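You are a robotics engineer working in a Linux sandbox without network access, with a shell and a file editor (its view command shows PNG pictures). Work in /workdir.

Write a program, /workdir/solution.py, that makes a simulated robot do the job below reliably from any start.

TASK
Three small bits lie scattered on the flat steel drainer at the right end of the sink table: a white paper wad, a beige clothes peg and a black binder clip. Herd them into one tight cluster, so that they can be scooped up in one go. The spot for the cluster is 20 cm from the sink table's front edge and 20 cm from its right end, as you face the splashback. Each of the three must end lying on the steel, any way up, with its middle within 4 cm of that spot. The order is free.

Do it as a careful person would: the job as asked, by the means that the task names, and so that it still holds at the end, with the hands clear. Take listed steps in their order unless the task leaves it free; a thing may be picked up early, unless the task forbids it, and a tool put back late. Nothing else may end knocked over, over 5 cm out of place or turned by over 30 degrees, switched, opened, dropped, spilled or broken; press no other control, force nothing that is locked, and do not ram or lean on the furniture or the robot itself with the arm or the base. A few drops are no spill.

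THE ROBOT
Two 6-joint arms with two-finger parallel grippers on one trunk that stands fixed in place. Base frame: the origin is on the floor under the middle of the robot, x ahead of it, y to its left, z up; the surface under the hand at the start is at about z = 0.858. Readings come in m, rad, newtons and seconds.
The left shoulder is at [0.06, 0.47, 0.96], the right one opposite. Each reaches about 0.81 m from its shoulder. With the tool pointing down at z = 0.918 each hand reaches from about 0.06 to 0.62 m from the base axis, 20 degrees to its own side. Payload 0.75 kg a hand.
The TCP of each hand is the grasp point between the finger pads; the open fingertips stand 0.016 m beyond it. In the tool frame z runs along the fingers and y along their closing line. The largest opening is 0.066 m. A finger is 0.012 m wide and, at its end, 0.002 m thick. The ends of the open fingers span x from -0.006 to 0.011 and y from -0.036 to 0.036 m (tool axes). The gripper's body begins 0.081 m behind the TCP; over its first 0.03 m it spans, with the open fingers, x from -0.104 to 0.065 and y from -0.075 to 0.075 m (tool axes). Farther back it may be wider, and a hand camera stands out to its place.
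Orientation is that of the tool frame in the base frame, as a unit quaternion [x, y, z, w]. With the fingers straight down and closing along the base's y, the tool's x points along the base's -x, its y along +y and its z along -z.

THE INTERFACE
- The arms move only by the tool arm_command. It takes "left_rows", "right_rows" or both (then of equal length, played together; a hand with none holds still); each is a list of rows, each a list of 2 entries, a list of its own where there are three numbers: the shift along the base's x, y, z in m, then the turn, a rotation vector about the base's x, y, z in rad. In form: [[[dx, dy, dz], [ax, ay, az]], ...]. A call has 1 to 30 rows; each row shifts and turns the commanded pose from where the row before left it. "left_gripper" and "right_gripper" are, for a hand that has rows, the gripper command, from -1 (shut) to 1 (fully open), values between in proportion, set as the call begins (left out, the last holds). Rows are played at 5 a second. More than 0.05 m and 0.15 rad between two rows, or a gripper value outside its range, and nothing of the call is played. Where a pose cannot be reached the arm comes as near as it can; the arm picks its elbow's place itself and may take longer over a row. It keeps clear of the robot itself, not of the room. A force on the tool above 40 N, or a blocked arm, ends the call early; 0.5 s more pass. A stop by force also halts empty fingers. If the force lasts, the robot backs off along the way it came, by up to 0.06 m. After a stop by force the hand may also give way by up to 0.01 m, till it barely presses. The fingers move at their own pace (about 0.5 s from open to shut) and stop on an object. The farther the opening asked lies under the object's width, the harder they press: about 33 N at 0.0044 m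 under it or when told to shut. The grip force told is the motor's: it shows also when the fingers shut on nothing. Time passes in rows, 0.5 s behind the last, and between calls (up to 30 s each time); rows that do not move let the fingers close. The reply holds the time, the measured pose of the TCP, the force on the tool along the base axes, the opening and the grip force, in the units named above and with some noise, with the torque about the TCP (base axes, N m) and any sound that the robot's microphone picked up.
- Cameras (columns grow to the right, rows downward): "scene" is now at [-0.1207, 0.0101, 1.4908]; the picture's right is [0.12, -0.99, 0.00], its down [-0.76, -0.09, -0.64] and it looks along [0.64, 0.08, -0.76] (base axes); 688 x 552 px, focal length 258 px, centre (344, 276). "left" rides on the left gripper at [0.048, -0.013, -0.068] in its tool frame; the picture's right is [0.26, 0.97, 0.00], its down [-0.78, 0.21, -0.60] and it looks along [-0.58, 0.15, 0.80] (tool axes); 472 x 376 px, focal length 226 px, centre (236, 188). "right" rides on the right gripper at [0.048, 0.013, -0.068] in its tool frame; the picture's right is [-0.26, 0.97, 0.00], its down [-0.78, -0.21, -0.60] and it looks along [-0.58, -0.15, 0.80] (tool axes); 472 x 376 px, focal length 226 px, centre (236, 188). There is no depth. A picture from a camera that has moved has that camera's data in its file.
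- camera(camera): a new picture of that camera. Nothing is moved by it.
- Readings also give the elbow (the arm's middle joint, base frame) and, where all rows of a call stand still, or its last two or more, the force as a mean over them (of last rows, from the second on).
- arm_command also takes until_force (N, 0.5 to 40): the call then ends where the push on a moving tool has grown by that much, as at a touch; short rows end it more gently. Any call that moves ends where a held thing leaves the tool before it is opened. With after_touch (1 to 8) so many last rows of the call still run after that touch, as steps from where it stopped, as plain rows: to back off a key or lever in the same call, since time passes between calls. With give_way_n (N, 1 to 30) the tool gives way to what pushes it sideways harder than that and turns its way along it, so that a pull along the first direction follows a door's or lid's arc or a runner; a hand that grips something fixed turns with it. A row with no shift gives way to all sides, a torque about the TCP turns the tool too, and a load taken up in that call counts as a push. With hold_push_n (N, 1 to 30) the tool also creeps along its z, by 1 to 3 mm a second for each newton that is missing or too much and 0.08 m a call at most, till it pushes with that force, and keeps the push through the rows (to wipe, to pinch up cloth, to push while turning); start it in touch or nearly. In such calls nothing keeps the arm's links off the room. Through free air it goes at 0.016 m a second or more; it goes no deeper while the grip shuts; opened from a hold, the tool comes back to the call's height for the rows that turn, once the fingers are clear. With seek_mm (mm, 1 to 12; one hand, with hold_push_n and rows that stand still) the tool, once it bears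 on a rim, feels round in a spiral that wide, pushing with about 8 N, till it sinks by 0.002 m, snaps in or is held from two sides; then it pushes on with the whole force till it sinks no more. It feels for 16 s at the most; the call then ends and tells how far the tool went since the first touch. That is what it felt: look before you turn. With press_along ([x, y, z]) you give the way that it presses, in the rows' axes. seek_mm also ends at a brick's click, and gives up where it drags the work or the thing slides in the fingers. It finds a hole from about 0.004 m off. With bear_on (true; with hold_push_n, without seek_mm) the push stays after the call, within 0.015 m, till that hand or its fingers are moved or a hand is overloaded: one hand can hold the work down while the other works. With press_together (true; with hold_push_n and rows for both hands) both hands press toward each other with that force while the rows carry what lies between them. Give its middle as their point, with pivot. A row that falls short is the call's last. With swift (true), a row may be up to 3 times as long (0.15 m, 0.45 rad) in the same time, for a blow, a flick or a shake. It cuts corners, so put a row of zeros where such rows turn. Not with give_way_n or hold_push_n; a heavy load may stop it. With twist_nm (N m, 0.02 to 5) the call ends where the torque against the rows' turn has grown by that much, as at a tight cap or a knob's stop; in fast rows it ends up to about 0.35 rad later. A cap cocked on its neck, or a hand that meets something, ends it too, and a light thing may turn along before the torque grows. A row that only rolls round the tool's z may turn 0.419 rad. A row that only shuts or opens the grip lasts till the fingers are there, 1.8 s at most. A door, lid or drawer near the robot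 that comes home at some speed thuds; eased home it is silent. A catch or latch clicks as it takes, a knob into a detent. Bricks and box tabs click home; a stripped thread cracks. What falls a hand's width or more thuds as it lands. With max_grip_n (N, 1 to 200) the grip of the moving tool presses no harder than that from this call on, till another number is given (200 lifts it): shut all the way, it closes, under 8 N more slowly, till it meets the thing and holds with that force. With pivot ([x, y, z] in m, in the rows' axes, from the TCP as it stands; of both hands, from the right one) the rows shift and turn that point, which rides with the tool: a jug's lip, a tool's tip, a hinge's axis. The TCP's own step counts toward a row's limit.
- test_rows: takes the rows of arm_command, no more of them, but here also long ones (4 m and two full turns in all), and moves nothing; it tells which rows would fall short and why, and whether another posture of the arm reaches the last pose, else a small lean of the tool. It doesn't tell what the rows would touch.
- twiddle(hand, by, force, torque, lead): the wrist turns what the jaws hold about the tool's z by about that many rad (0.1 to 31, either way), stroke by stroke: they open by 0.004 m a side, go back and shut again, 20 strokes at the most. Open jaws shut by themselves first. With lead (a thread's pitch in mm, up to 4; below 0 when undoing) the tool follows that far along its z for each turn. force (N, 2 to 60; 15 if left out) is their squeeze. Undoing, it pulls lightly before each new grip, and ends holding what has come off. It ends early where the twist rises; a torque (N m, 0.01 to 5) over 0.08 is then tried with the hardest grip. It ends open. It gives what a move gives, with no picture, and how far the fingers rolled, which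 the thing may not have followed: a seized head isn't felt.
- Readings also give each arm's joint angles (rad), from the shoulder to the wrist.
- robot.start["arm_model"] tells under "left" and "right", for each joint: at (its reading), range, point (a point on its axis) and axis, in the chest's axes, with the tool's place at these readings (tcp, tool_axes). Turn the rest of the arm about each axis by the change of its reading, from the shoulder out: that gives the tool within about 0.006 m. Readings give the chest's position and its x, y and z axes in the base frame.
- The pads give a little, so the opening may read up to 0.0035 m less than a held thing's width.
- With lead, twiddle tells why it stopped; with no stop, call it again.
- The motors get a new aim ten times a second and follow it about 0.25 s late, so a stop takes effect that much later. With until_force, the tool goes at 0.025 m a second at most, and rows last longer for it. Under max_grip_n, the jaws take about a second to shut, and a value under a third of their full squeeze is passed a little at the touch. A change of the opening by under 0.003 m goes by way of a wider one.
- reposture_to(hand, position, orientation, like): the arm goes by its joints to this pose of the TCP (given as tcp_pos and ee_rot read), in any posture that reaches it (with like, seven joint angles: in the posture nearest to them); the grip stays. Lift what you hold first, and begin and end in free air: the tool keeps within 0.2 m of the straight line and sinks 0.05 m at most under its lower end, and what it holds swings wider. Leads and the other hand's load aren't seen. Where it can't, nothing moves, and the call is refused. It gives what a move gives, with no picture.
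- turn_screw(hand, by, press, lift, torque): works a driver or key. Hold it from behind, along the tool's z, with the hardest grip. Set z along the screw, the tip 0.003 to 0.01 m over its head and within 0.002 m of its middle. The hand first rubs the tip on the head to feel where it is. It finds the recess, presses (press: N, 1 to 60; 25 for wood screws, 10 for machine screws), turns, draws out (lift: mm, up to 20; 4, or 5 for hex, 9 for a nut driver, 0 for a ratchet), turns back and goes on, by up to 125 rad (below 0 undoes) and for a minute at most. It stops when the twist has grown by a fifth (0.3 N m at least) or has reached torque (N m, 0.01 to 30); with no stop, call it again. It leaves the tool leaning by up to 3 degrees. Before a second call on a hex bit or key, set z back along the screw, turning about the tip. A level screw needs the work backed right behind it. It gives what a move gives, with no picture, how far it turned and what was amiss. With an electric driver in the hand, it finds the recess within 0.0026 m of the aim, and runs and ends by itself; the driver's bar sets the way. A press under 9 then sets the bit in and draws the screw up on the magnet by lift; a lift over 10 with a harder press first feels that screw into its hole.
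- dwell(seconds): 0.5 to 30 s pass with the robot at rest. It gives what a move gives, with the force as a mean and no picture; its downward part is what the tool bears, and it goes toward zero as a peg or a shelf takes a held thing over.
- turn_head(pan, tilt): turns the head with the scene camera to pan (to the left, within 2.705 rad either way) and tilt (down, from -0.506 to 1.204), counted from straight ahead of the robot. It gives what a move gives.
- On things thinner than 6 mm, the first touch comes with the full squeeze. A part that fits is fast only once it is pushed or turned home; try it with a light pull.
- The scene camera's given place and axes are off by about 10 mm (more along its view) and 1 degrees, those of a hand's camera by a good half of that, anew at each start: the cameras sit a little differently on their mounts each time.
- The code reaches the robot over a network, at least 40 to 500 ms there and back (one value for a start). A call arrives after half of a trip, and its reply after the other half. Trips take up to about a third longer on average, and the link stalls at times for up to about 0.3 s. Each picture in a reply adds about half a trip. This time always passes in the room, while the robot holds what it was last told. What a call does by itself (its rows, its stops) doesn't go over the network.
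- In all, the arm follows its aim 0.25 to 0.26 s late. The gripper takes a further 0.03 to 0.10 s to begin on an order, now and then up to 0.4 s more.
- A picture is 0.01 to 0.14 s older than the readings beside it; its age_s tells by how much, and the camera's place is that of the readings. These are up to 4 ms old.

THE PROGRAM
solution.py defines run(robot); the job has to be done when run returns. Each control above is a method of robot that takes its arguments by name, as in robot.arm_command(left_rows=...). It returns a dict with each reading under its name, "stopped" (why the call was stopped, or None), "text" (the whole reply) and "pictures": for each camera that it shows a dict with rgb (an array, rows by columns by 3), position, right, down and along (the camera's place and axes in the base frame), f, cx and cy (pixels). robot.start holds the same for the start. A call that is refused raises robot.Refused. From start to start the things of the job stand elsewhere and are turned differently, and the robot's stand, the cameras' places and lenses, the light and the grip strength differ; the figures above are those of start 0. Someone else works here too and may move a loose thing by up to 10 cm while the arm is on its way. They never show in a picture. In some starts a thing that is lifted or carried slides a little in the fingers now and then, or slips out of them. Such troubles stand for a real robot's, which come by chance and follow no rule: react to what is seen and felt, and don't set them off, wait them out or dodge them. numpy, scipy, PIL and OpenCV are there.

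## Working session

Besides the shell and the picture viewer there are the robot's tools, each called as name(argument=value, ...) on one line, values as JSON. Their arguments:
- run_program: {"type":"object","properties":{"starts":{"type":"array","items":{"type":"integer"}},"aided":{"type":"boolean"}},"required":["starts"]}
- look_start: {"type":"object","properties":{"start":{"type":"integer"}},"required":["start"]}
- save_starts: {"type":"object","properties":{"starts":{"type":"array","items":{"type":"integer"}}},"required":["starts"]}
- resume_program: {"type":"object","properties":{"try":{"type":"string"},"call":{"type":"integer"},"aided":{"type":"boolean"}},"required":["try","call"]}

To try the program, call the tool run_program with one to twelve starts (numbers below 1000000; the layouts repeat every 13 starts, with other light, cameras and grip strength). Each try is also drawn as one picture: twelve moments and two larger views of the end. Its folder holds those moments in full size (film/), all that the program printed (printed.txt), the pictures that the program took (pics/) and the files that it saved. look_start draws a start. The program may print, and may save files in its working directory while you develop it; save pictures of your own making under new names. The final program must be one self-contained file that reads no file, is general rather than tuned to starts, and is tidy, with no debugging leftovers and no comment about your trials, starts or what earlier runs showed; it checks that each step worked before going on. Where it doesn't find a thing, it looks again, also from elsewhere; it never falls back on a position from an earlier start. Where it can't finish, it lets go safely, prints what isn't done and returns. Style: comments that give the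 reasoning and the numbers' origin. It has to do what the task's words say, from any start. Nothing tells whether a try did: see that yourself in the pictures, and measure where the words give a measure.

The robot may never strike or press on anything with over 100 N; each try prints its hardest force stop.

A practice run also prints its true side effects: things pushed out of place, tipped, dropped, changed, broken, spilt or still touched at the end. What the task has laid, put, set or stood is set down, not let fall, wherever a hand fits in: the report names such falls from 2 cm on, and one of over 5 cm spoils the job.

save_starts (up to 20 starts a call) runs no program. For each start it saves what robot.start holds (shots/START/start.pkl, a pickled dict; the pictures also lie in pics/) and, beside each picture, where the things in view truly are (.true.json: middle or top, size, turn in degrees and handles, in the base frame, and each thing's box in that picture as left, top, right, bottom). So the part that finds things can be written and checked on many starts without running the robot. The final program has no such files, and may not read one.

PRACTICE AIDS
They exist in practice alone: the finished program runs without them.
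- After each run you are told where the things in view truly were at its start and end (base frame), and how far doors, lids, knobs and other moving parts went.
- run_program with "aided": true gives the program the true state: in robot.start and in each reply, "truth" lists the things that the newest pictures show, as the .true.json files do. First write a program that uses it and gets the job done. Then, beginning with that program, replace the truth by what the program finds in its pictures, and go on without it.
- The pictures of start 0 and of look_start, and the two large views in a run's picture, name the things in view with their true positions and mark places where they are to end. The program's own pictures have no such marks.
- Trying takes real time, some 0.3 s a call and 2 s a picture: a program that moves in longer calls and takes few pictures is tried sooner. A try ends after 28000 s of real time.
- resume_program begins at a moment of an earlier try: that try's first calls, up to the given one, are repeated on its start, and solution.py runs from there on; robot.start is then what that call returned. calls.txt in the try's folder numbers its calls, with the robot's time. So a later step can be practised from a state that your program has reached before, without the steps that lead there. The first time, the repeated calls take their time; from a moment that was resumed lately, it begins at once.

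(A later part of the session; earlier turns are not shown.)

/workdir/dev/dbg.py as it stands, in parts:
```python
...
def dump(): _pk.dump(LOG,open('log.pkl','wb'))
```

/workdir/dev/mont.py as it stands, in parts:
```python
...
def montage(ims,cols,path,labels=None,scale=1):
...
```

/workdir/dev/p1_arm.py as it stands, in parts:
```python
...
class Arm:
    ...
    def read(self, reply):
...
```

```bash
cd /workdir; ls; ls dev runs | head -80; cat dev/p1_arm.py
```

```text
dev
pics
runs
shots
solution.py
start0
tab.py
dev:
a1.py
a10.py
a11.py
a2.py
a3.py
a4.py
a5.py
a6.py
a7.py
a8.py
a9.py
dbg.py
e1.py
e2.py
e3.py
e4.py
head.py
head2.py
kin.py
load.py
mont.py
p1_arm.py
p2_see.py
p3_bits.py
t1.py
t2.py
t3.py

runs:
002_start1
003_start0
004_start1
005_start2
005_start3
006_start13
006_start14
006_start15
006_start16
006_start17
006_start18
006_start19
006_start20
006_start21
006_start22
006_start23
006_start24
import cv2
import numpy as np
from scipy import ndimage, optimize
from scipy.spatial.transform import Rotation

STEEL_Z = 0.858
UP = np.array([0.0, 0.0, 1.0])


def unit(angle):
    return np.stack([np.cos(angle), np.sin(angle)], -1)


def left_of(v):
    return np.stack([-v[..., 1], v[..., 0]], -1)


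def bearing(v):
    return np.arctan2(v[..., 1], v[..., 0])


def wrap(angle):
    return (angle + np.pi) % (2 * np.pi) - np.pi


def turn(vector):
    return Rotation.from_rotvec(vector).as_matrix()


def turn_between(a, b):
    """Rotation vector, in base axes, that takes orientation a to b."""
    return Rotation.from_matrix(b @ a.T).as_rotvec()


def tool_axes(facing, lean=(0.0, 0.0)):
    """Fingers down, the hand camera looking towards `facing`; then the tips swung out by the angle vector `lean`."""
    ahead = np.append(unit(facing), 0.0)
    upright = np.column_stack([-ahead, np.cross(UP, ahead), -UP])
    return turn([lean[1], -lean[0], 0.0]) @ upright


class Blocked(Exception):
    """An arm did not get where it was sent."""


class Arm:
    """One arm, steered by the point midway between its fingertips."""

    TIP = np.array([0.0, 0.0, 0.016])   # fingertips beyond the TCP
    JOINTS = [0, 1, 3, 4, 5, 6]         # the third of the seven readings is a dummy
    OPEN = 0.066

    def __init__(self, robot, side):
        self.robot, self.side = robot, side
        start = robot.start
        model = start["arm_model"][side]
        chest, origin = np.array(start["chest axes"]).T, np.array(start["chest position"])
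        self.zero = np.array(model["at"])[self.JOINTS]
        self.pivots = np.array(model["point"])[self.JOINTS] @ chest.T + origin
        self.axes = np.array(model["axis"])[self.JOINTS] @ chest.T
        self.axes /= np.linalg.norm(self.axes, axis=1, keepdims=True)
        self.tcp0 = chest @ model["tcp"] + origin
        self.rot0 = Rotation.from_matrix(chest @ np.array(model["tool_axes"]).T).as_matrix()
        self.shoulder = self.pivots[1]
        self.hand_length = np.linalg.norm(self.tcp0 + self.rot0 @ self.TIP - self.pivots[4])
        self.read(start)
        self.aim = self.q.copy()    # joint angles of the commanded pose
        self.sag = np.zeros(6)      # middle of each joint's dead band, learnt on the way

    def forward(self, q):
        """TCP, tool axes and Jacobian at joint angles q."""
        rot, shift, columns = np.eye(3), np.zeros(3), []
        for pivot, axis, angle in zip(self.pivots, self.axes, q - self.zero):
            columns.append((rot @ pivot + shift, rot @ axis))
            step = turn(axis * angle)
            shift = shift + rot @ (pivot - step @ pivot)
            rot = rot @ step
        tcp = rot @ self.tcp0 + shift
        return tcp, rot @ self.rot0, np.array([[*np.cross(a, tcp - p), *a] for p, a in columns]).T

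    def inverse(self, tip, rot, q):
        """Joint angles nearest to q that put the fingertips at this pose."""
        q = np.array(q, float)
        for _ in range(40):
            tcp, now, jac = self.forward(q)
            miss = np.append(tip - rot @ self.TIP - tcp, turn_between(now, rot))
            if np.abs(miss).max() < 1e-5:
                return q
            step = np.linalg.solve(jac.T @ jac + 1e-6 * np.eye(6), jac.T @ miss)
            q += step * min(1.0, 0.3 / np.abs(step).max())
        raise Blocked(f"the {self.side} arm cannot reach {np.round(tip, 3)}")

    def read(self, reply):
        self.rot = Rotation.from_quat(reply[self.side + "_ee_rot"]).as_matrix()
        self.tip = np.array(reply[self.side + "_tcp_pos"]) + self.rot @ self.TIP
        self.lift = reply[self.side + "_ft_force"][2]
        self.width = reply[self.side + "_width"]
        self.q = np.array(reply[self.side + "_joint angles"])[self.JOINTS]
        try:    # the pose reads finer than the joint angles do
            self.q = self.inverse(self.tip, self.rot, self.q)
        except Blocked:
            pass

    def dead_band(self, q):
        """Half width and middle of each joint's dead band (rad), as measured by swinging the joints to and fro.

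        The shoulder's grows with its load, that is with the hand's distance."""
        far = np.linalg.norm((self.forward(q)[0] - self.shoulder)[:2])
        half = np.array([0.0025, 0.008 + 0.026 * far, 0.007, 0.004, 0.006, 0.002])
        return half, self.sag + [0.0, 0.055 * (far - 0.38), 0.0, 0.0, 0.0, 0.0]

    def follow(self, path, width=None, free=True):
        """Play a list of joint vectors, one a row, leading each joint by its dead band."""
        half, middle = self.dead_band(self.q)
        side = np.clip((self.q - self.aim - middle) / half, -1, 1)
        aims, before = [], self.q
        for q in path:
            # A joint that hardly has to move is left in peace: 3 mrad are under 2 mm at the tips.
            sure = np.clip(np.abs(q - before) * len(path) / 0.003, 0, 1)
            side = side * (1 - sure) - sure * np.sign(q - before)
            half, middle = self.dead_band(q)
            if not aims:    # the first row only takes up the slack
                aims.append(before - self.dead_band(before)[1] - side * half)
            aims.append(q - middle - side * half)
            before = q
        rows = []
        tcp, rot, _ = self.forward(self.aim)
        for aim in aims:
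            next_tcp, next_rot, _ = self.forward(aim)
            shift, swing = next_tcp - tcp, turn_between(rot, next_rot)
            parts = int(max(np.linalg.norm(shift) / 0.049, np.linalg.norm(swing) / 0.147)) + 1
            rows += [[(shift / parts).tolist(), (swing / parts).tolist()]] * parts
            tcp, rot = next_tcp, next_rot
        grip = {} if width is None else {self.side + "_gripper": 2 * width / self.OPEN - 1}
        for first in range(0, len(rows), 30):
            reply = self.robot.arm_command(**{self.side + "_rows": rows[first:first + 30]}, **grip)
            self.read(reply)
            if reply["stopped"]:
                self.aim = self.q.copy()
                raise Blocked(f"the {self.side} arm was stopped: {reply['stopped']}")
        self.aim = aims[-1]
        if free:
            self.sag += self.q - path[-1]

    def line(self, tip, rot, pace=0.015, **how):
        """Straight to a pose, `pace` metres a row."""
        shift, swing = np.asarray(tip) - self.tip, turn_between(self.rot, rot)
        rows = int(max(np.linalg.norm(shift) / pace, np.linalg.norm(swing) / 0.1)) + 1
        path = [self.q]
        for part in np.arange(1, rows + 1) / rows:
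            path.append(self.inverse(self.tip + part * shift, turn(part * swing) @ self.rot, path[-1]))
        self.follow(path[1:], **how)

    def swing(self, tip, rot, **how):
        """To a pose by the joints, which keeps the way within reach and the wrist within its range."""
        mirror = -self.axes[0, 2]
        out = bearing(np.asarray(tip) - self.shoulder)
        seed = np.array([-mirror * out, 0.4, 1.4, 0.0, 1.3, mirror * wrap(bearing(-rot[:, 0]) - out)])
        goal = self.inverse(tip, rot, seed)
        rows = int(np.abs(goal - self.q).max() / 0.09) + 2
        self.follow(list(np.linspace(self.q, goal, rows + 1)[1:]), **how)
```

```bash
cd /workdir; cat dev/p2_see.py dev/p3_bits.py
```

```text
class View:
    """A picture and its camera. Brightness is kept as its logarithm, so that contrasts do not depend on the light."""

    def __init__(self, picture):
        self.log = cv2.GaussianBlur(np.log(picture["rgb"].astype(np.float32) + 8), (0, 0), 0.7)
        self.origin = np.array(picture["position"], float)
        self.axes = np.array([picture["right"], picture["down"], picture["along"]], float)
        self.focal = picture["f"]
        self.centre = np.array([picture["cx"], picture["cy"]]) - 0.5
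        self.hidden = np.zeros(self.log.shape[:2], np.float32)

    def pixel(self, points):
        seen = (points - self.origin) @ self.axes.T
        return self.centre + self.focal * seen[..., :2] / np.maximum(seen[..., 2:], 1e-3)

    def sample(self, image, pixels, outside=None):
        flat = pixels.reshape(-1, pixels.shape[-2], 2).astype(np.float32)
        border = dict(borderMode=cv2.BORDER_REPLICATE) if outside is None else dict(borderValue=outside)
        values = cv2.remap(image, flat, None, cv2.INTER_LINEAR, **border)
        return values.reshape(pixels.shape[:-1] + image.shape[2:])

    def on_steel(self, xy, height=0.0):
        return self.pixel(np.concatenate([xy, np.full(xy.shape[:-1] + (1,), STEEL_Z + height)], -1))

    def to_steel(self, pixels):
        rays = np.concatenate([(pixels - self.centre) / self.focal, np.ones(pixels.shape[:-1] + (1,))], -1) @ self.axes
        return self.origin[:2] + rays[..., :2] * (STEEL_Z - self.origin[2]) / rays[..., 2:]


def grid(first, second):
    return np.stack(np.meshgrid(first, second, indexing="ij"), -1)


class Table:
    """The sink table's top. Its own coordinates: (from the front edge, from the right end)."""

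    SPOT = np.array([0.20, 0.20])
    # The basin's front right corner, its back rim and its corner radius, as measured in top views of the table.
    BASIN, BASIN_BACK, BASIN_RADIUS = np.array([0.065, 0.41]), 0.575, 0.08
    DEPTH = 0.70
    # Straight stretches of the outline: from, to, and the direction in which the steel lies.
    EDGES = [((0.0, 0.02), (0.0, 0.62), (1, 0)), ((0.02, 0.0), (0.62, 0.0), (0, 1)),
             ((0.15, BASIN[1]), (0.48, BASIN[1]), (0, -1)), ((BASIN[0], 0.50), (BASIN[0], 0.66), (-1, 0))]

    def __init__(self, corner, yaw):
        self.corner, self.yaw = np.array(corner), yaw
        self.axes = np.array([unit(yaw), left_of(unit(yaw))])
        self.spot = self.to_base(self.SPOT)

    def to_base(self, own):
        return self.corner + own @ self.axes

    def to_own(self, xy):
        return (xy - self.corner) @ self.axes.T

    def room(self, xy):
        """How far points lie inside the steel, from its edges and from the basin; negative off it."""
        u, v = np.moveaxis(self.to_own(xy), -1, 0)
        r = self.BASIN_RADIUS
        du, dv = np.maximum(self.BASIN[0] + r - u, u - self.BASIN_BACK + r), self.BASIN[1] + r - v
        basin = np.hypot(np.maximum(du, 0), np.maximum(dv, 0)) + np.minimum(np.maximum(du, dv), 0) - r
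        return np.minimum.reduce([u, v, basin, self.DEPTH - u])

    @classmethod
    def outline(cls):
        """Points every 2 cm along the edges, and the inward direction at each."""
        points = [np.linspace(a, b, int(np.hypot(*np.subtract(b, a)) / 0.02) + 1) for a, b, _ in cls.EDGES]
        inward = [np.tile(edge[2], (len(p), 1)) for edge, p in zip(cls.EDGES, points)]
        return np.concatenate(points), np.concatenate(inward).astype(float)

    @classmethod
    def roughly(cls, view):
        """Slide the outline over a top view: edges on it, plain steel just inside it."""
        cell = 0.003
        points, inward = cls.outline()
        near = points[:, 0] < 0.45    # farther back the camera's error stretches the view too much
        cells = grid(np.arange(0.0, 1.0, cell), np.arange(-0.5, 0.7, cell))
        best = (-np.inf, None)
        for yaw in np.radians(np.arange(-10, 11, 2)):
            frame = cls((0, 0), yaw)
            top = view.sample(view.log, view.on_steel(frame.to_base(cells)))
            score = 0
            for axis in (0, 1):
                slope = ndimage.gaussian_filter(top, (1, 1, 0), order=(1 - axis, axis, 0))
                edge = np.minimum(np.abs(slope).max(-1) / 0.02, 1)
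                on, beside = np.zeros((2, 170, 240), np.float32)
                for p, n in zip(points[near], inward[near]):
                    if n[axis]:
                        on[tuple(np.round(p / cell).astype(int))] += 1
                        for gap in (0.015, 0.025, 0.035):
                            beside[tuple(np.round((p + gap * n) / cell).astype(int))] += 1 / 3
                score = score + cv2.matchTemplate(edge, on - beside, cv2.TM_CCORR)
            at = np.unravel_index(score.argmax(), score.shape)
            if score[at] > best[0]:
                best = (score[at], cls(frame.to_base(cells[at]), yaw))
        return best[1]

    @classmethod
    def find(cls, view):
        """Fit the outline to a scene picture and correct the view's tilt and height by it. None if it does not fit."""
        table = cls.roughly(view)
        points, inward = cls.outline()
        origin, axes = view.origin.copy(), view.axes.copy()
        across, along = np.arange(0.022, -0.016, -0.001), np.linspace(-0.01, 0.01, 7)
        strips = (points[:, None, None] + across[:, None, None] * inward[:, None, None]
                  + along[:, None] * left_of(inward)[:, None, None])
        fit = np.array([*table.corner, table.yaw, 0.0, 0.0, 0.0])

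        def adopt(fit):
            view.axes, view.origin = axes @ turn([fit[3], fit[4], 0]).T, origin + fit[5] * UP
            return cls(fit[:2], fit[2])

        for _ in range(3):
            # Walking outwards over the plain steel, the first marked change is the edge, whatever lies beyond it.
            profile = view.sample(view.log, view.on_steel(table.to_base(strips))).mean(2)
            slope = np.abs(ndimage.gaussian_filter1d(profile, 1.2, axis=1, order=1)).max(-1)
            marked = (slope > np.maximum(0.006, 0.25 * slope.max(1, keepdims=True))) & (slope > np.roll(slope, -1, 1))
            found = marked.any(1)
            pixels = view.on_steel(table.to_base(points + across[marked.argmax(1), None] * inward))[found]

            def misses(fit):
                # The camera is known to about 1 degree and 1 cm; an edge is found to about 1.5 mm.
                off = adopt(fit).to_own(view.to_steel(pixels)) - points[found]
                return np.append((off * inward[found]).sum(1) / 0.0015, fit[3:] / [0.017, 0.017, 0.012])

            fit = optimize.least_squares(misses, fit, loss="cauchy", x_scale=0.01).x
            table = adopt(fit)
        good = np.zeros(len(points), bool)
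        good[found] = np.abs(misses(fit)[:-3]) < 2.5
        table.dbg = (good, misses(fit), fit, pixels, found)
        return table if min(good[inward[:, 0] > 0].mean(), good[inward[:, 1] > 0].mean(), good.mean()) > 0.5 else None


def box(x, y, z):
    return np.array([[a, b, c] for a in x for b in y for c in z])


class Bit:
    """One of the three things: its middle on the steel and the direction of its long axis."""

    def __init__(self, xy, yaw, score):
        self.xy, self.yaw, self.score = np.array(xy), yaw, score

    @classmethod
    def place(cls, points, xy, yaw):
        return xy + points[..., :1] * unit(yaw) + points[..., 1:2] * left_of(unit(yaw))

    @classmethod
    def seen_at(cls, view, points, xy, yaw):
        """Where raised points of the thing show on the steel's plane, relative to its middle."""
        height = view.origin[2] - STEEL_Z
        spread = height / (height - points[:, 2:])
        return view.origin[:2] + (cls.place(points, xy, yaw) - view.origin[:2]) * spread - xy

    @classmethod
    def silhouette(cls, view, xy, yaw):
        """Points all round the outline of the thing's body as this camera sees it, and the outward direction at each."""
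        hull = cv2.convexHull(cls.seen_at(view, cls.BODY, xy, yaw).astype(np.float32))[:, 0].astype(float)
        sides = np.roll(hull, -1, 0) - hull
        lengths = np.linalg.norm(sides, axis=1)
        ends = np.cumsum(lengths)
        way = (np.arange(32) + 0.5) / 32 * ends[-1]
        i = np.searchsorted(ends, way)
        tangent = sides[i] / lengths[i, None]
        return hull[i] + tangent * (way - ends[i] + lengths[i])[:, None], -left_of(tangent)

    @classmethod
    def contrast(cls, top, field, yaw, full):
        """Share of the outline along which `field` drops sharply outwards; the steel's reflections are all blurred."""
        points, outward = cls.silhouette(top.view, top.centre, yaw)
        return sum(np.clip((top.at(field, p - top.blur * n) - top.at(field, p + top.blur * n)) / full, -0.5, 1)
                   for p, n in zip(points, outward)) / len(points)

    @classmethod
    def find(cls, view, table, centre, radius, others=()):
        """The best match within `radius` of `centre`, apart from the things in `others`; None if it is a poor one."""
        best = cls(centre, 0.0, 0.0)
        for cell, reach, yaws in ((0.002, radius, cls.YAWS), (0.001, 0.012, cls.YAWS), (0.0005, 0.004, cls.FINE_YAWS)):
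            top = TopView(view, best.xy, reach, cell)
            allowed = (table.room(top.places) > cls.MARGIN) & (top.at(top.hidden, (0, 0)) < 0.5)
            for other in others:
                allowed &= other.gap_to(top.places) > 0.002
            yaws = yaws + (best.yaw if yaws is cls.FINE_YAWS else 0)
            scores = np.array([np.where(allowed, cls.match(top, yaw), -1) for yaw in yaws])
            k, i, j = np.unravel_index(scores.argmax(), scores.shape)
            best = cls(top.places[i, j], yaws[k], scores[k, i, j])
        return best if best.score > cls.SURE else None

    def discs(self):
        return self.place(self.DISCS, self.xy, self.yaw), self.DISCS[:, 2]

    def gap_to(self, points):
        centres, radii = self.discs()
        return (np.linalg.norm(points[..., None, :] - centres, axis=-1) - radii).min(-1)


class Peg(Bit):
    name = "clothes peg"
    BODY = box((-0.036, 0.036), (-0.006, 0.006), (0.0, 0.010))
    DISCS = np.array([[x, 0, 0.0065] for x in np.linspace(-0.03, 0.03, 9)])
    YAWS, FINE_YAWS = np.radians(np.arange(0, 180, 6)), np.radians(np.arange(-4, 5, 2))
    MARGIN, SURE = -0.01, 0.0

    @classmethod
    def match(cls, top, yaw):
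        return cls.contrast(top, top.orange, yaw, 0.6)


class Clip(Bit):
    name = "binder clip"
    # x runs from the black body to the wire handles, which lie flat at half its height.
    BODY = np.vstack([box((-0.0265,), (-0.016, 0.016), (0.001, 0.016)), box((-0.010,), (-0.016, 0.016), (0.015,)),
                      box((-0.006,), (-0.016, 0.016), (0.005,))])
    WIRE = np.array([[x, y, 0.007] for x in np.linspace(0.002, 0.023, 6) for y in (-0.006, 0.006)] + [[0.026, 0, 0.007]])
    DISCS = np.array([[-0.016, y, 0.012] for y in (-0.007, 0.007)] + [[x, 0, 0.007] for x in (0.0, 0.01, 0.02)])
    YAWS, FINE_YAWS = np.radians(np.arange(0, 360, 10)), np.radians(np.arange(-6, 7, 3))
    MARGIN, SURE = -0.01, 0.0

    @classmethod
    def match(cls, top, yaw):
        wire = sum(top.at(top.lines, p) for p in cls.seen_at(top.view, cls.WIRE, top.centre, yaw)) / len(cls.WIRE)
        return 0.75 * cls.contrast(top, top.dark, yaw, 0.4) + 0.25 * wire


class Wad(Bit):
    name = "paper wad"
    DISCS = np.array([[0, 0, 0.0075]])
    YAWS, FINE_YAWS = np.zeros(1), np.zeros(1)
    MARGIN, SURE = 0.008, 0.0

    @classmethod
    def match(cls, top, yaw):
        """A spot that is whiter than the steel on nearly every side; edges and glare are not."""
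        middle = cls.seen_at(top.view, np.array([[0, 0, 0.006]]), top.centre, 0.0)[0]
        around = unit(np.arange(12) * np.pi / 6)
        inner = sum(top.at(top.white, middle + r * d) for d in around for r in (0.002, 0.004)) / 24
        ring = np.sort([top.at(top.white, middle + 0.012 * d) for d in around], axis=0)
        return inner - ring[-3:].mean(0)


class TopView:
    """A square of the steel's plane as seen from above, for sliding shapes over it."""

    BORDER = 0.06    # the longest bit reaches this far from its middle, with its height seen aslant

    def __init__(self, view, centre, reach, cell):
        self.view, self.centre, self.cell = view, np.array(centre), cell
        self.border, half = round(self.BORDER / cell), round(reach / cell)
        steps = np.arange(-half - self.border, half + self.border + 1) * cell
        self.size = 2 * half + 1
        everywhere = self.centre + grid(steps, steps)
        self.places = self.at(everywhere, (0, 0))
        pixels = view.on_steel(everywhere)
        log = view.sample(view.log, pixels)
        self.hidden = view.sample(view.hidden, pixels, outside=1.0)
        # An edge is smeared over about a pixel to either side.
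        self.blur = max(0.002, 1.4 * np.linalg.norm(view.origin - [*centre, STEEL_Z]) / view.focal)
        self.orange, self.white, self.dark = log[..., 0] - log[..., 2], log[..., 2], -log.mean(-1)
        smooth = lambda image, sigma: cv2.GaussianBlur(image, (0, 0), sigma / cell)
        self.lines = np.minimum(smooth(np.abs(self.dark - smooth(self.dark, self.blur)), 0.001) / 0.06, 1)

    def at(self, field, offset):
        """The field's values at this offset from every candidate place."""
        i, j = self.border + round(offset[0] / self.cell), self.border + round(offset[1] / self.cell)
        i, j = min(max(i, 0), 2 * self.border), min(max(j, 0), 2 * self.border)
        return field[i:i + self.size, j:j + self.size]
```

```bash
cd /workdir; cat dev/dbg.py dev/load.py dev/mont.py dev/t3.py dev/e4.py
```

```text
import pickle as _pk
np.set_printoptions(suppress=True,linewidth=200,precision=4)
LOG=[]
class Spy:
    def __init__(s,r): s._r=r; s.start=r.start; s.Refused=r.Refused; s.T={}; s._t(r.start); LOG.append(dict(r.start,call='start'))
    def _t(s,r):
        s.seen=set()
        for t in r.get('truth',[]): s.T[t['name']]=t; s.seen.add(t['name'])
    def __getattr__(s,n):
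        def f(**k):
            r=getattr(s._r,n)(**k); s._t(r)
            LOG.append(dict({a:b for a,b in r.items() if a!='text'},call=n,args=k)); return r
        return f
def note(tag,**k): LOG.append(dict(call='note',tag=tag,**k))
def dump(): _pk.dump(LOG,open('log.pkl','wb'))
import sys,pickle,glob,time; sys.path.insert(0,'dev')
from mont import *
for f in sorted(glob.glob('dev/p[0-9]_*.py')): exec(compile(open(f).read(),f,'exec'))
np.set_printoptions(suppress=True,linewidth=200,precision=4)
import sys,pickle,numpy as np,cv2
def montage(ims,cols,path,labels=None,scale=1):
    h,w=ims[0].shape[:2]; rows=-(-len(ims)//cols)
    W=np.zeros((rows*h,cols*w,3),np.uint8)
    for k,im in enumerate(ims):
        im=np.ascontiguousarray(im)
        if labels: cv2.putText(im,str(labels[k]),(3,14),0,.5,(0,255,0),1)
        W[k//cols*h:k//cols*h+h,k%cols*w:k%cols*w+w]=im
    if scale!=1: W=cv2.resize(W,None,fx=scale,fy=scale,interpolation=cv2.INTER_AREA if scale<1 else cv2.INTER_CUBIC)
    cv2.imwrite(path,W[...,::-1])
exec(open('dev/load.py').read())
E={}
for st in range(13,25):
    L=pickle.load(open(f'runs/006_start{st}/log.pkl','rb'))
    for r in [r for r in L if r['call']=='camera' and 'scene' in r['pictures']]:
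        v=View(r['pictures']['scene']); tr={t['name']:t for t in r['truth']}
        dr=tr['drainer']['top']; T=Table.find(v); tr.setdefault('paper wad',dict(centre=[dr[0]-.283,dr[1]-.022],yaw=0))
        t0=time.time(); found=[]; s=f'{st} '
        for K in (Peg,Clip,Wad):
            b=K.find(v,T,T.to_base(np.array([.3,.28])),.3,found); found.append(b)
            e=(T.to_own(b.xy)-(np.array(tr[K.name]['centre'][:2])-[dr[0]-.34,dr[1]-.21]))*1000; E.setdefault(K.name,[]).append(e)
            dy=np.degrees(b.yaw-T.yaw)-tr[K.name]['yaw']-(90 if K is Clip else 0); m=180 if K is Peg else 360
            s+=f'{K.__name__} {e.round(1)} {(dy+m/2)%m-m/2:4.0f} s={b.score:.2f} | '
        print(s,'%.1fs'%(time.time()-t0))
for k,e in E.items(): print(k,np.median(e,0),np.std(e,0))
def run(robot):
    robot=Spy(robot)
    try: main(robot)
    finally: dump()
def park(A):
    if A.tip[2]<.94: A.line([*A.tip[:2],.96],A.rot)
    A.swing([.28,.42,1.09] if A.side=='left' else [.25,-.30,1.09],tool_axes(0.),width=.066)
def main(robot):
    rng=np.random.default_rng(int(abs(robot.start['left_tcp_pos'][0])*1e4+robot.start['pictures']['scene']['rgb'].sum()%1000))
    L=Arm(robot,'left'); R=Arm(robot,'right')
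    park(R); park(L); robot.turn_head(pan=0.,tilt=.9); robot.camera(camera='scene')
    dr=robot.T['drainer']['top']; goal=np.array([dr[0]-.14,dr[1]-.01])
    for name,A in (('binder clip',L),('clothes peg',L),('goal',L),('paper wad',R),('goal',R)):
        if name=='paper wad': park(L)
        c=np.array(robot.T[name]['centre'][:2]) if name in robot.T else goal+([-.143,-.012] if name!='goal' else 0)
        out=c-A.shoulder[:2]; r=np.linalg.norm(out); out/=r
        lean=max(.1,np.arcsin(np.clip((r+.02-.575)/.216,0,.55)))
        O=tool_axes(bearing(out)+rng.uniform(-1.5,1.5),out*lean)
        for t,f in (([*c,.95],A.swing),([*c,.895],A.line)):
            f(np.array(t),O,width=.066); print(name,A.side,((A.tip-t)*1000).round(1),end=' | ')
        robot.camera(camera=A.side); note('look',name=name,side=A.side,tip=A.tip,rot=A.rot,width=A.width)
        if name=='goal':
            A.line([*c,.875],O,width=.015); F=A.lift; print(((A.tip-[*c,.875])*1000).round(1),end=' ')
            A.line([*c,.852],O,pace=.004,free=False); print('touch %.4f'%A.tip[2],'lean',round(lean,2),F,A.lift,end='')
            A.line([*c,.89],O,free=False)
        A.line([*c,.95],O); print(A.sag.round(3))
    park(R); robot.camera(camera='scene')
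```

View /workdir/start0/pics/000_scene.png

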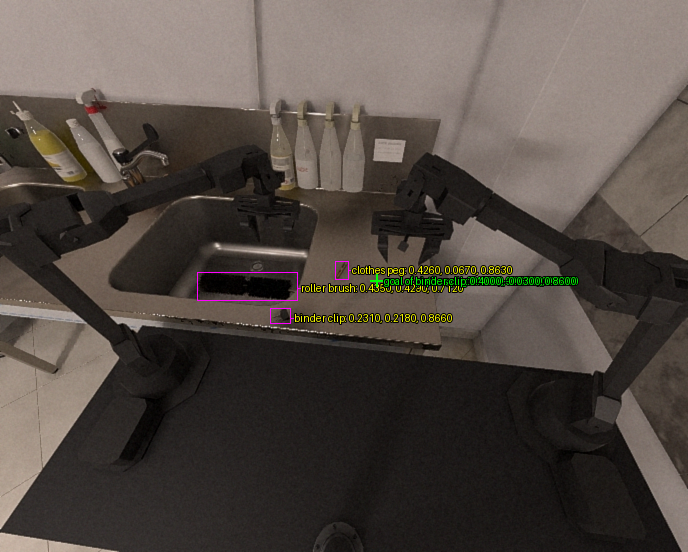

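```bash
cd /workdir; cat > dev/t4.py <<'E'
exec(open('dev/load.py').read())
ims=[];lab=[]
for st in range(13,17):
    L=pickle.load(open(f'runs/006_start{st}/log.pkl','rb'))
    for i,r in enumerate(L):
        if r['call']=='note' and r['tag']=='look':
            ims.append(L[i-1]['pictures'][r['side']]['rgb']); lab.append(f"{st} {r['name']} {r['side']}")
montage(ims,5,'pics/v.png',lab,0.8)
E
python dev/t4.py
```

```text
(no output)
```

View /workdir/pics/v.png

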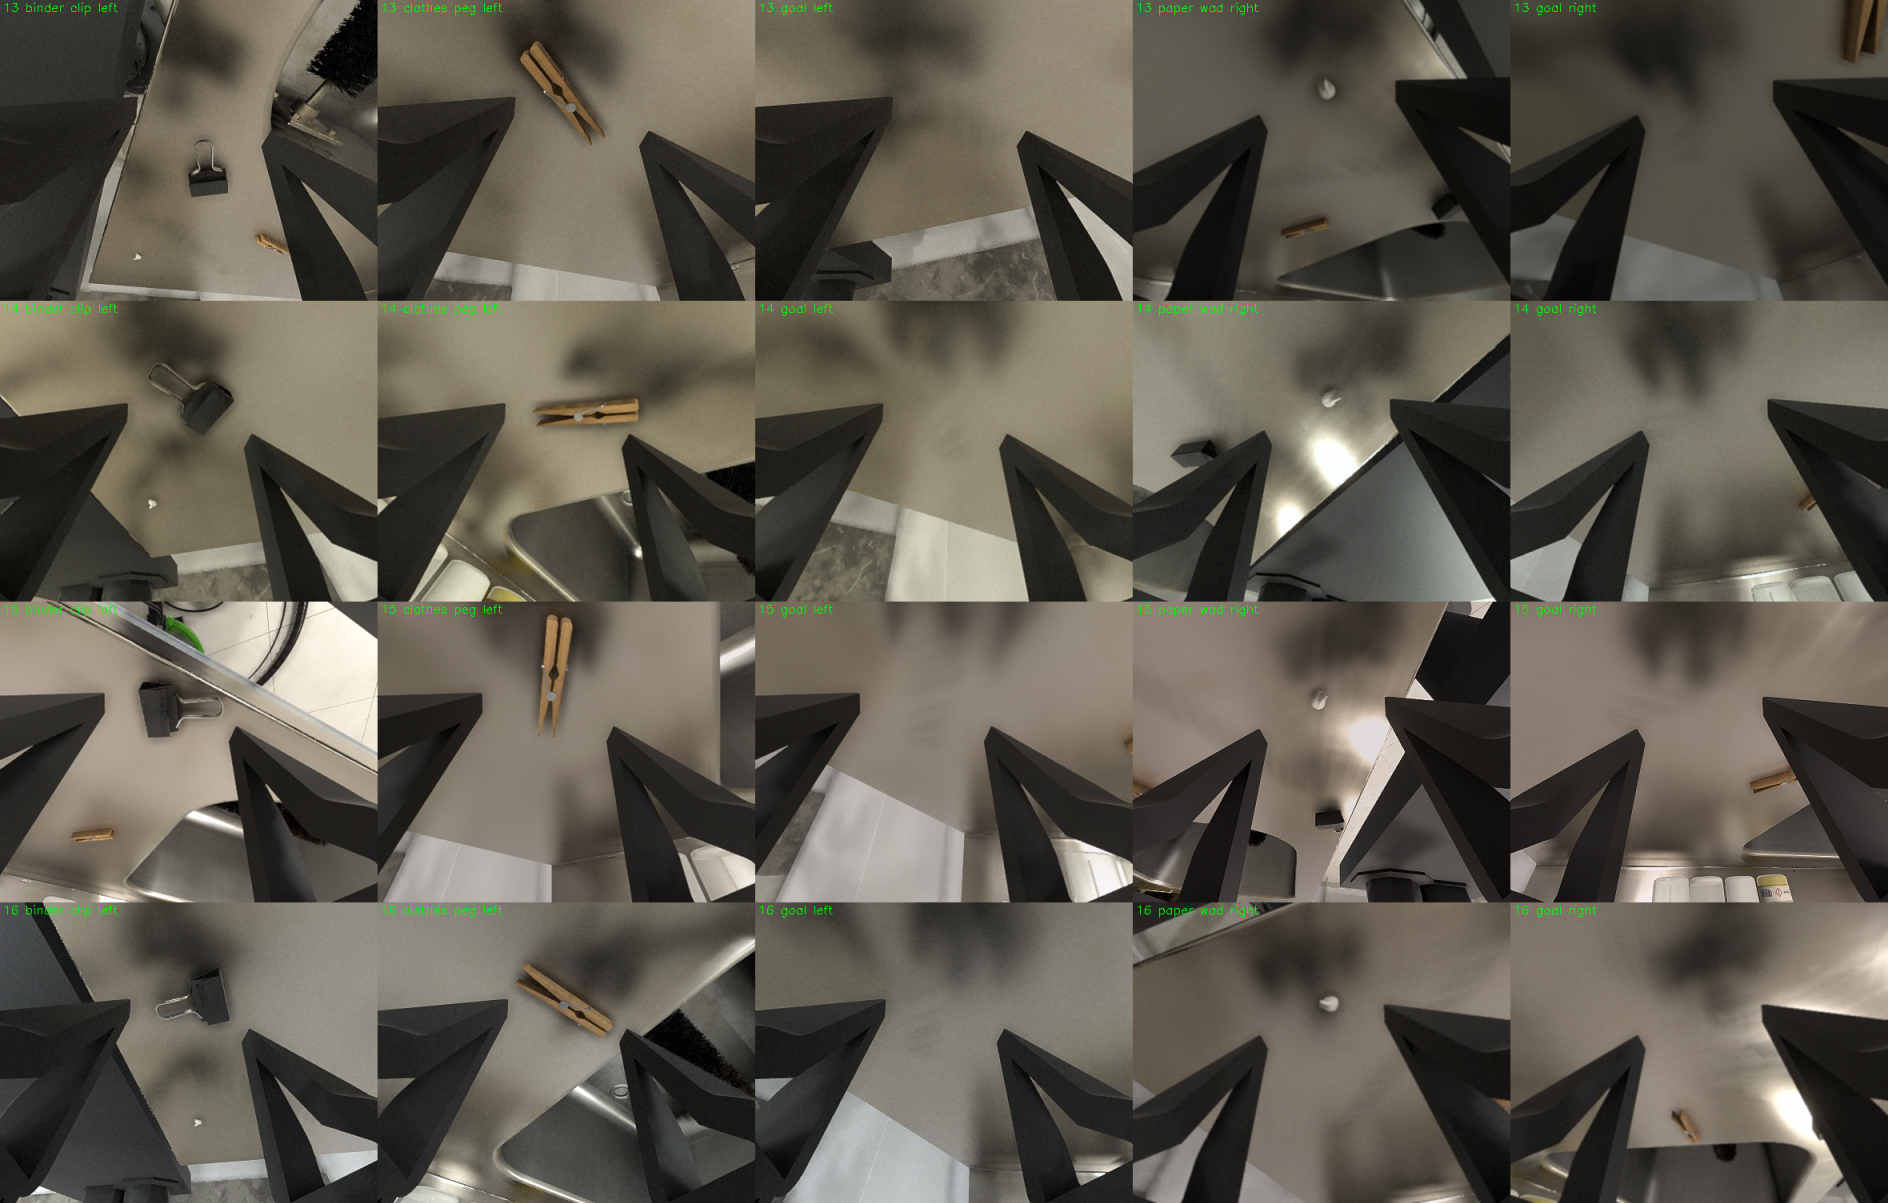

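```bash
cd /workdir; cat > dev/t5.py <<'E'
exec(open('dev/load.py').read())
D=[];ims=[]
for st in range(13,25):
    L=pickle.load(open(f'runs/006_start{st}/log.pkl','rb'))
    if st==13: print(L[0]['arm_model']['left']['range'])
    for side in('left','right'):
        P=[(L[i-1]['pictures'][side],r) for i,r in enumerate(L) if r['call']=='note' and r['tag']=='look' and r['side']==side]
        if not P: continue
        g=np.max([p['rgb'].astype(float).mean(-1) for p,_ in P]+[L[0]['pictures'][side]['rgb'].mean(-1)],0)
        p,r=P[0]
        o=r['rot'].T@(np.array(p['position'])-r['tip']); ax=np.array([p['right'],p['down'],p['along']])@r['rot']
        print(st,side,(o*1000).round(1),ax[2].round(3),round(p['f'],1),p['cx'],p['cy'],[round(x['width'],4) for _,x in P])
        D.append(dict(st=st,side=side,g=g,o=o,ax=ax,f=p['f'],w=r['width']))
        ims.append(np.repeat(g.astype(np.uint8)[...,None],3,-1))
pickle.dump(D,open('pics/fing.pkl','wb'))
montage(ims[:8],4,'pics/v.png',None,0.8)
E
python dev/t5.py
```

```text
[[-3.05433, 3.05433], [-1.81514, 1.22173], [0.0, 0.0], [0.03491, 3.10669], [-3.05433, 3.05433], [-1.8326, 2.19911], [-3.05433, 3.05433]]
13 left [ 47.6 -12.2 -82.1] [-0.577  0.153  0.802] 225.7 236.0 188.0 [0.066, 0.066, 0.066]
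13 right [ 48.9  12.2 -81.9] [-0.576 -0.154  0.803] 225.7 236.0 188.0 [0.066, 0.066]
14 left [ 47.5 -13.3 -82.1] [-0.577  0.154  0.802] 225.7 236.0 188.0 [0.066, 0.066, 0.066]
14 right [ 46.2  12.8 -82.1] [-0.576 -0.152  0.803] 225.7 236.0 188.0 [0.066, 0.066]
15 left [ 47.1 -12.  -82.5] [-0.576  0.153  0.803] 225.7 236.0 188.0 [0.066, 0.066, 0.066]
15 right [ 47.5  11.7 -82.5] [-0.577 -0.151  0.803] 225.7 236.0 188.0 [0.066, 0.066]
16 left [ 47.5 -13.3 -82.9] [-0.578  0.152  0.802] 225.7 236.0 188.0 [0.0661, 0.0661, 0.0661]
16 right [ 48.3  12.9 -82.9] [-0.577 -0.152  0.802] 225.7 236.0 188.0 [0.0661, 0.0661]
17 left [ 48.3 -12.9 -82.6] [-0.576  0.153  0.803] 225.7 236.0 188.0 [0.0659, 0.0659, 0.0659]
17 right [ 46.9  13.  -82.4] [-0.577 -0.151  0.803] 225.7 236.0 188.0 [0.0659, 0.0659]
18 left [ 48.1 -12.  -82.4] [-0.575  0.152  0.804] 225.7 236.0 188.0 [0.066, 0.066, 0.066]
18 right [ 46.7  12.3 -81.6] [-0.577 -0.153  0.802] 225.7 236.0 188.0 [0.066, 0.066]
19 left [ 48.  -13.  -82.9] [-0.578  0.154  0.801] 225.7 236.0 188.0 [0.066, 0.066, 0.066]
19 right [ 48.3  13.1 -82.5] [-0.579 -0.153  0.801] 225.7 236.0 188.0 [0.066, 0.066]
20 left [ 47.3 -12.8 -82.6] [-0.577  0.151  0.803] 225.7 236.0 188.0 [0.066, 0.066, 0.066]
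20 right [ 47.4  13.  -80.9] [-0.575 -0.152  0.804] 225.7 236.0 188.0 [0.066, 0.066]
21 left [ 47.1 -12.9 -81.6] [-0.577  0.153  0.802] 225.7 236.0 188.0 [0.0661, 0.0661, 0.0661]
21 right [ 48.7  12.9 -82.2] [-0.578 -0.152  0.802] 225.7 236.0 188.0 [0.0661, 0.0661]
22 left [ 48.  -12.3 -82.7] [-0.577  0.152  0.802] 225.7 236.0 188.0 [0.0659, 0.0659]
23 left [ 47.1 -11.9 -82.5] [-0.577  0.152  0.802] 225.7 236.0 188.0 [0.066, 0.066, 0.066]
23 right [ 47.8  11.5 -82.3] [-0.577 -0.152  0.802] 225.7 236.0 188.0 [0.066, 0.066]
24 left [ 48.  -12.5 -82.7] [-0.578  0.151  0.802] 225.7 236.0 188.0 [0.0661, 0.0661, 0.0661]
24 right [ 47.6  13.8 -82.1] [-0.577 -0.156  0.802] 225.7 236.0 188.0 [0.0661, 0.0661]
```

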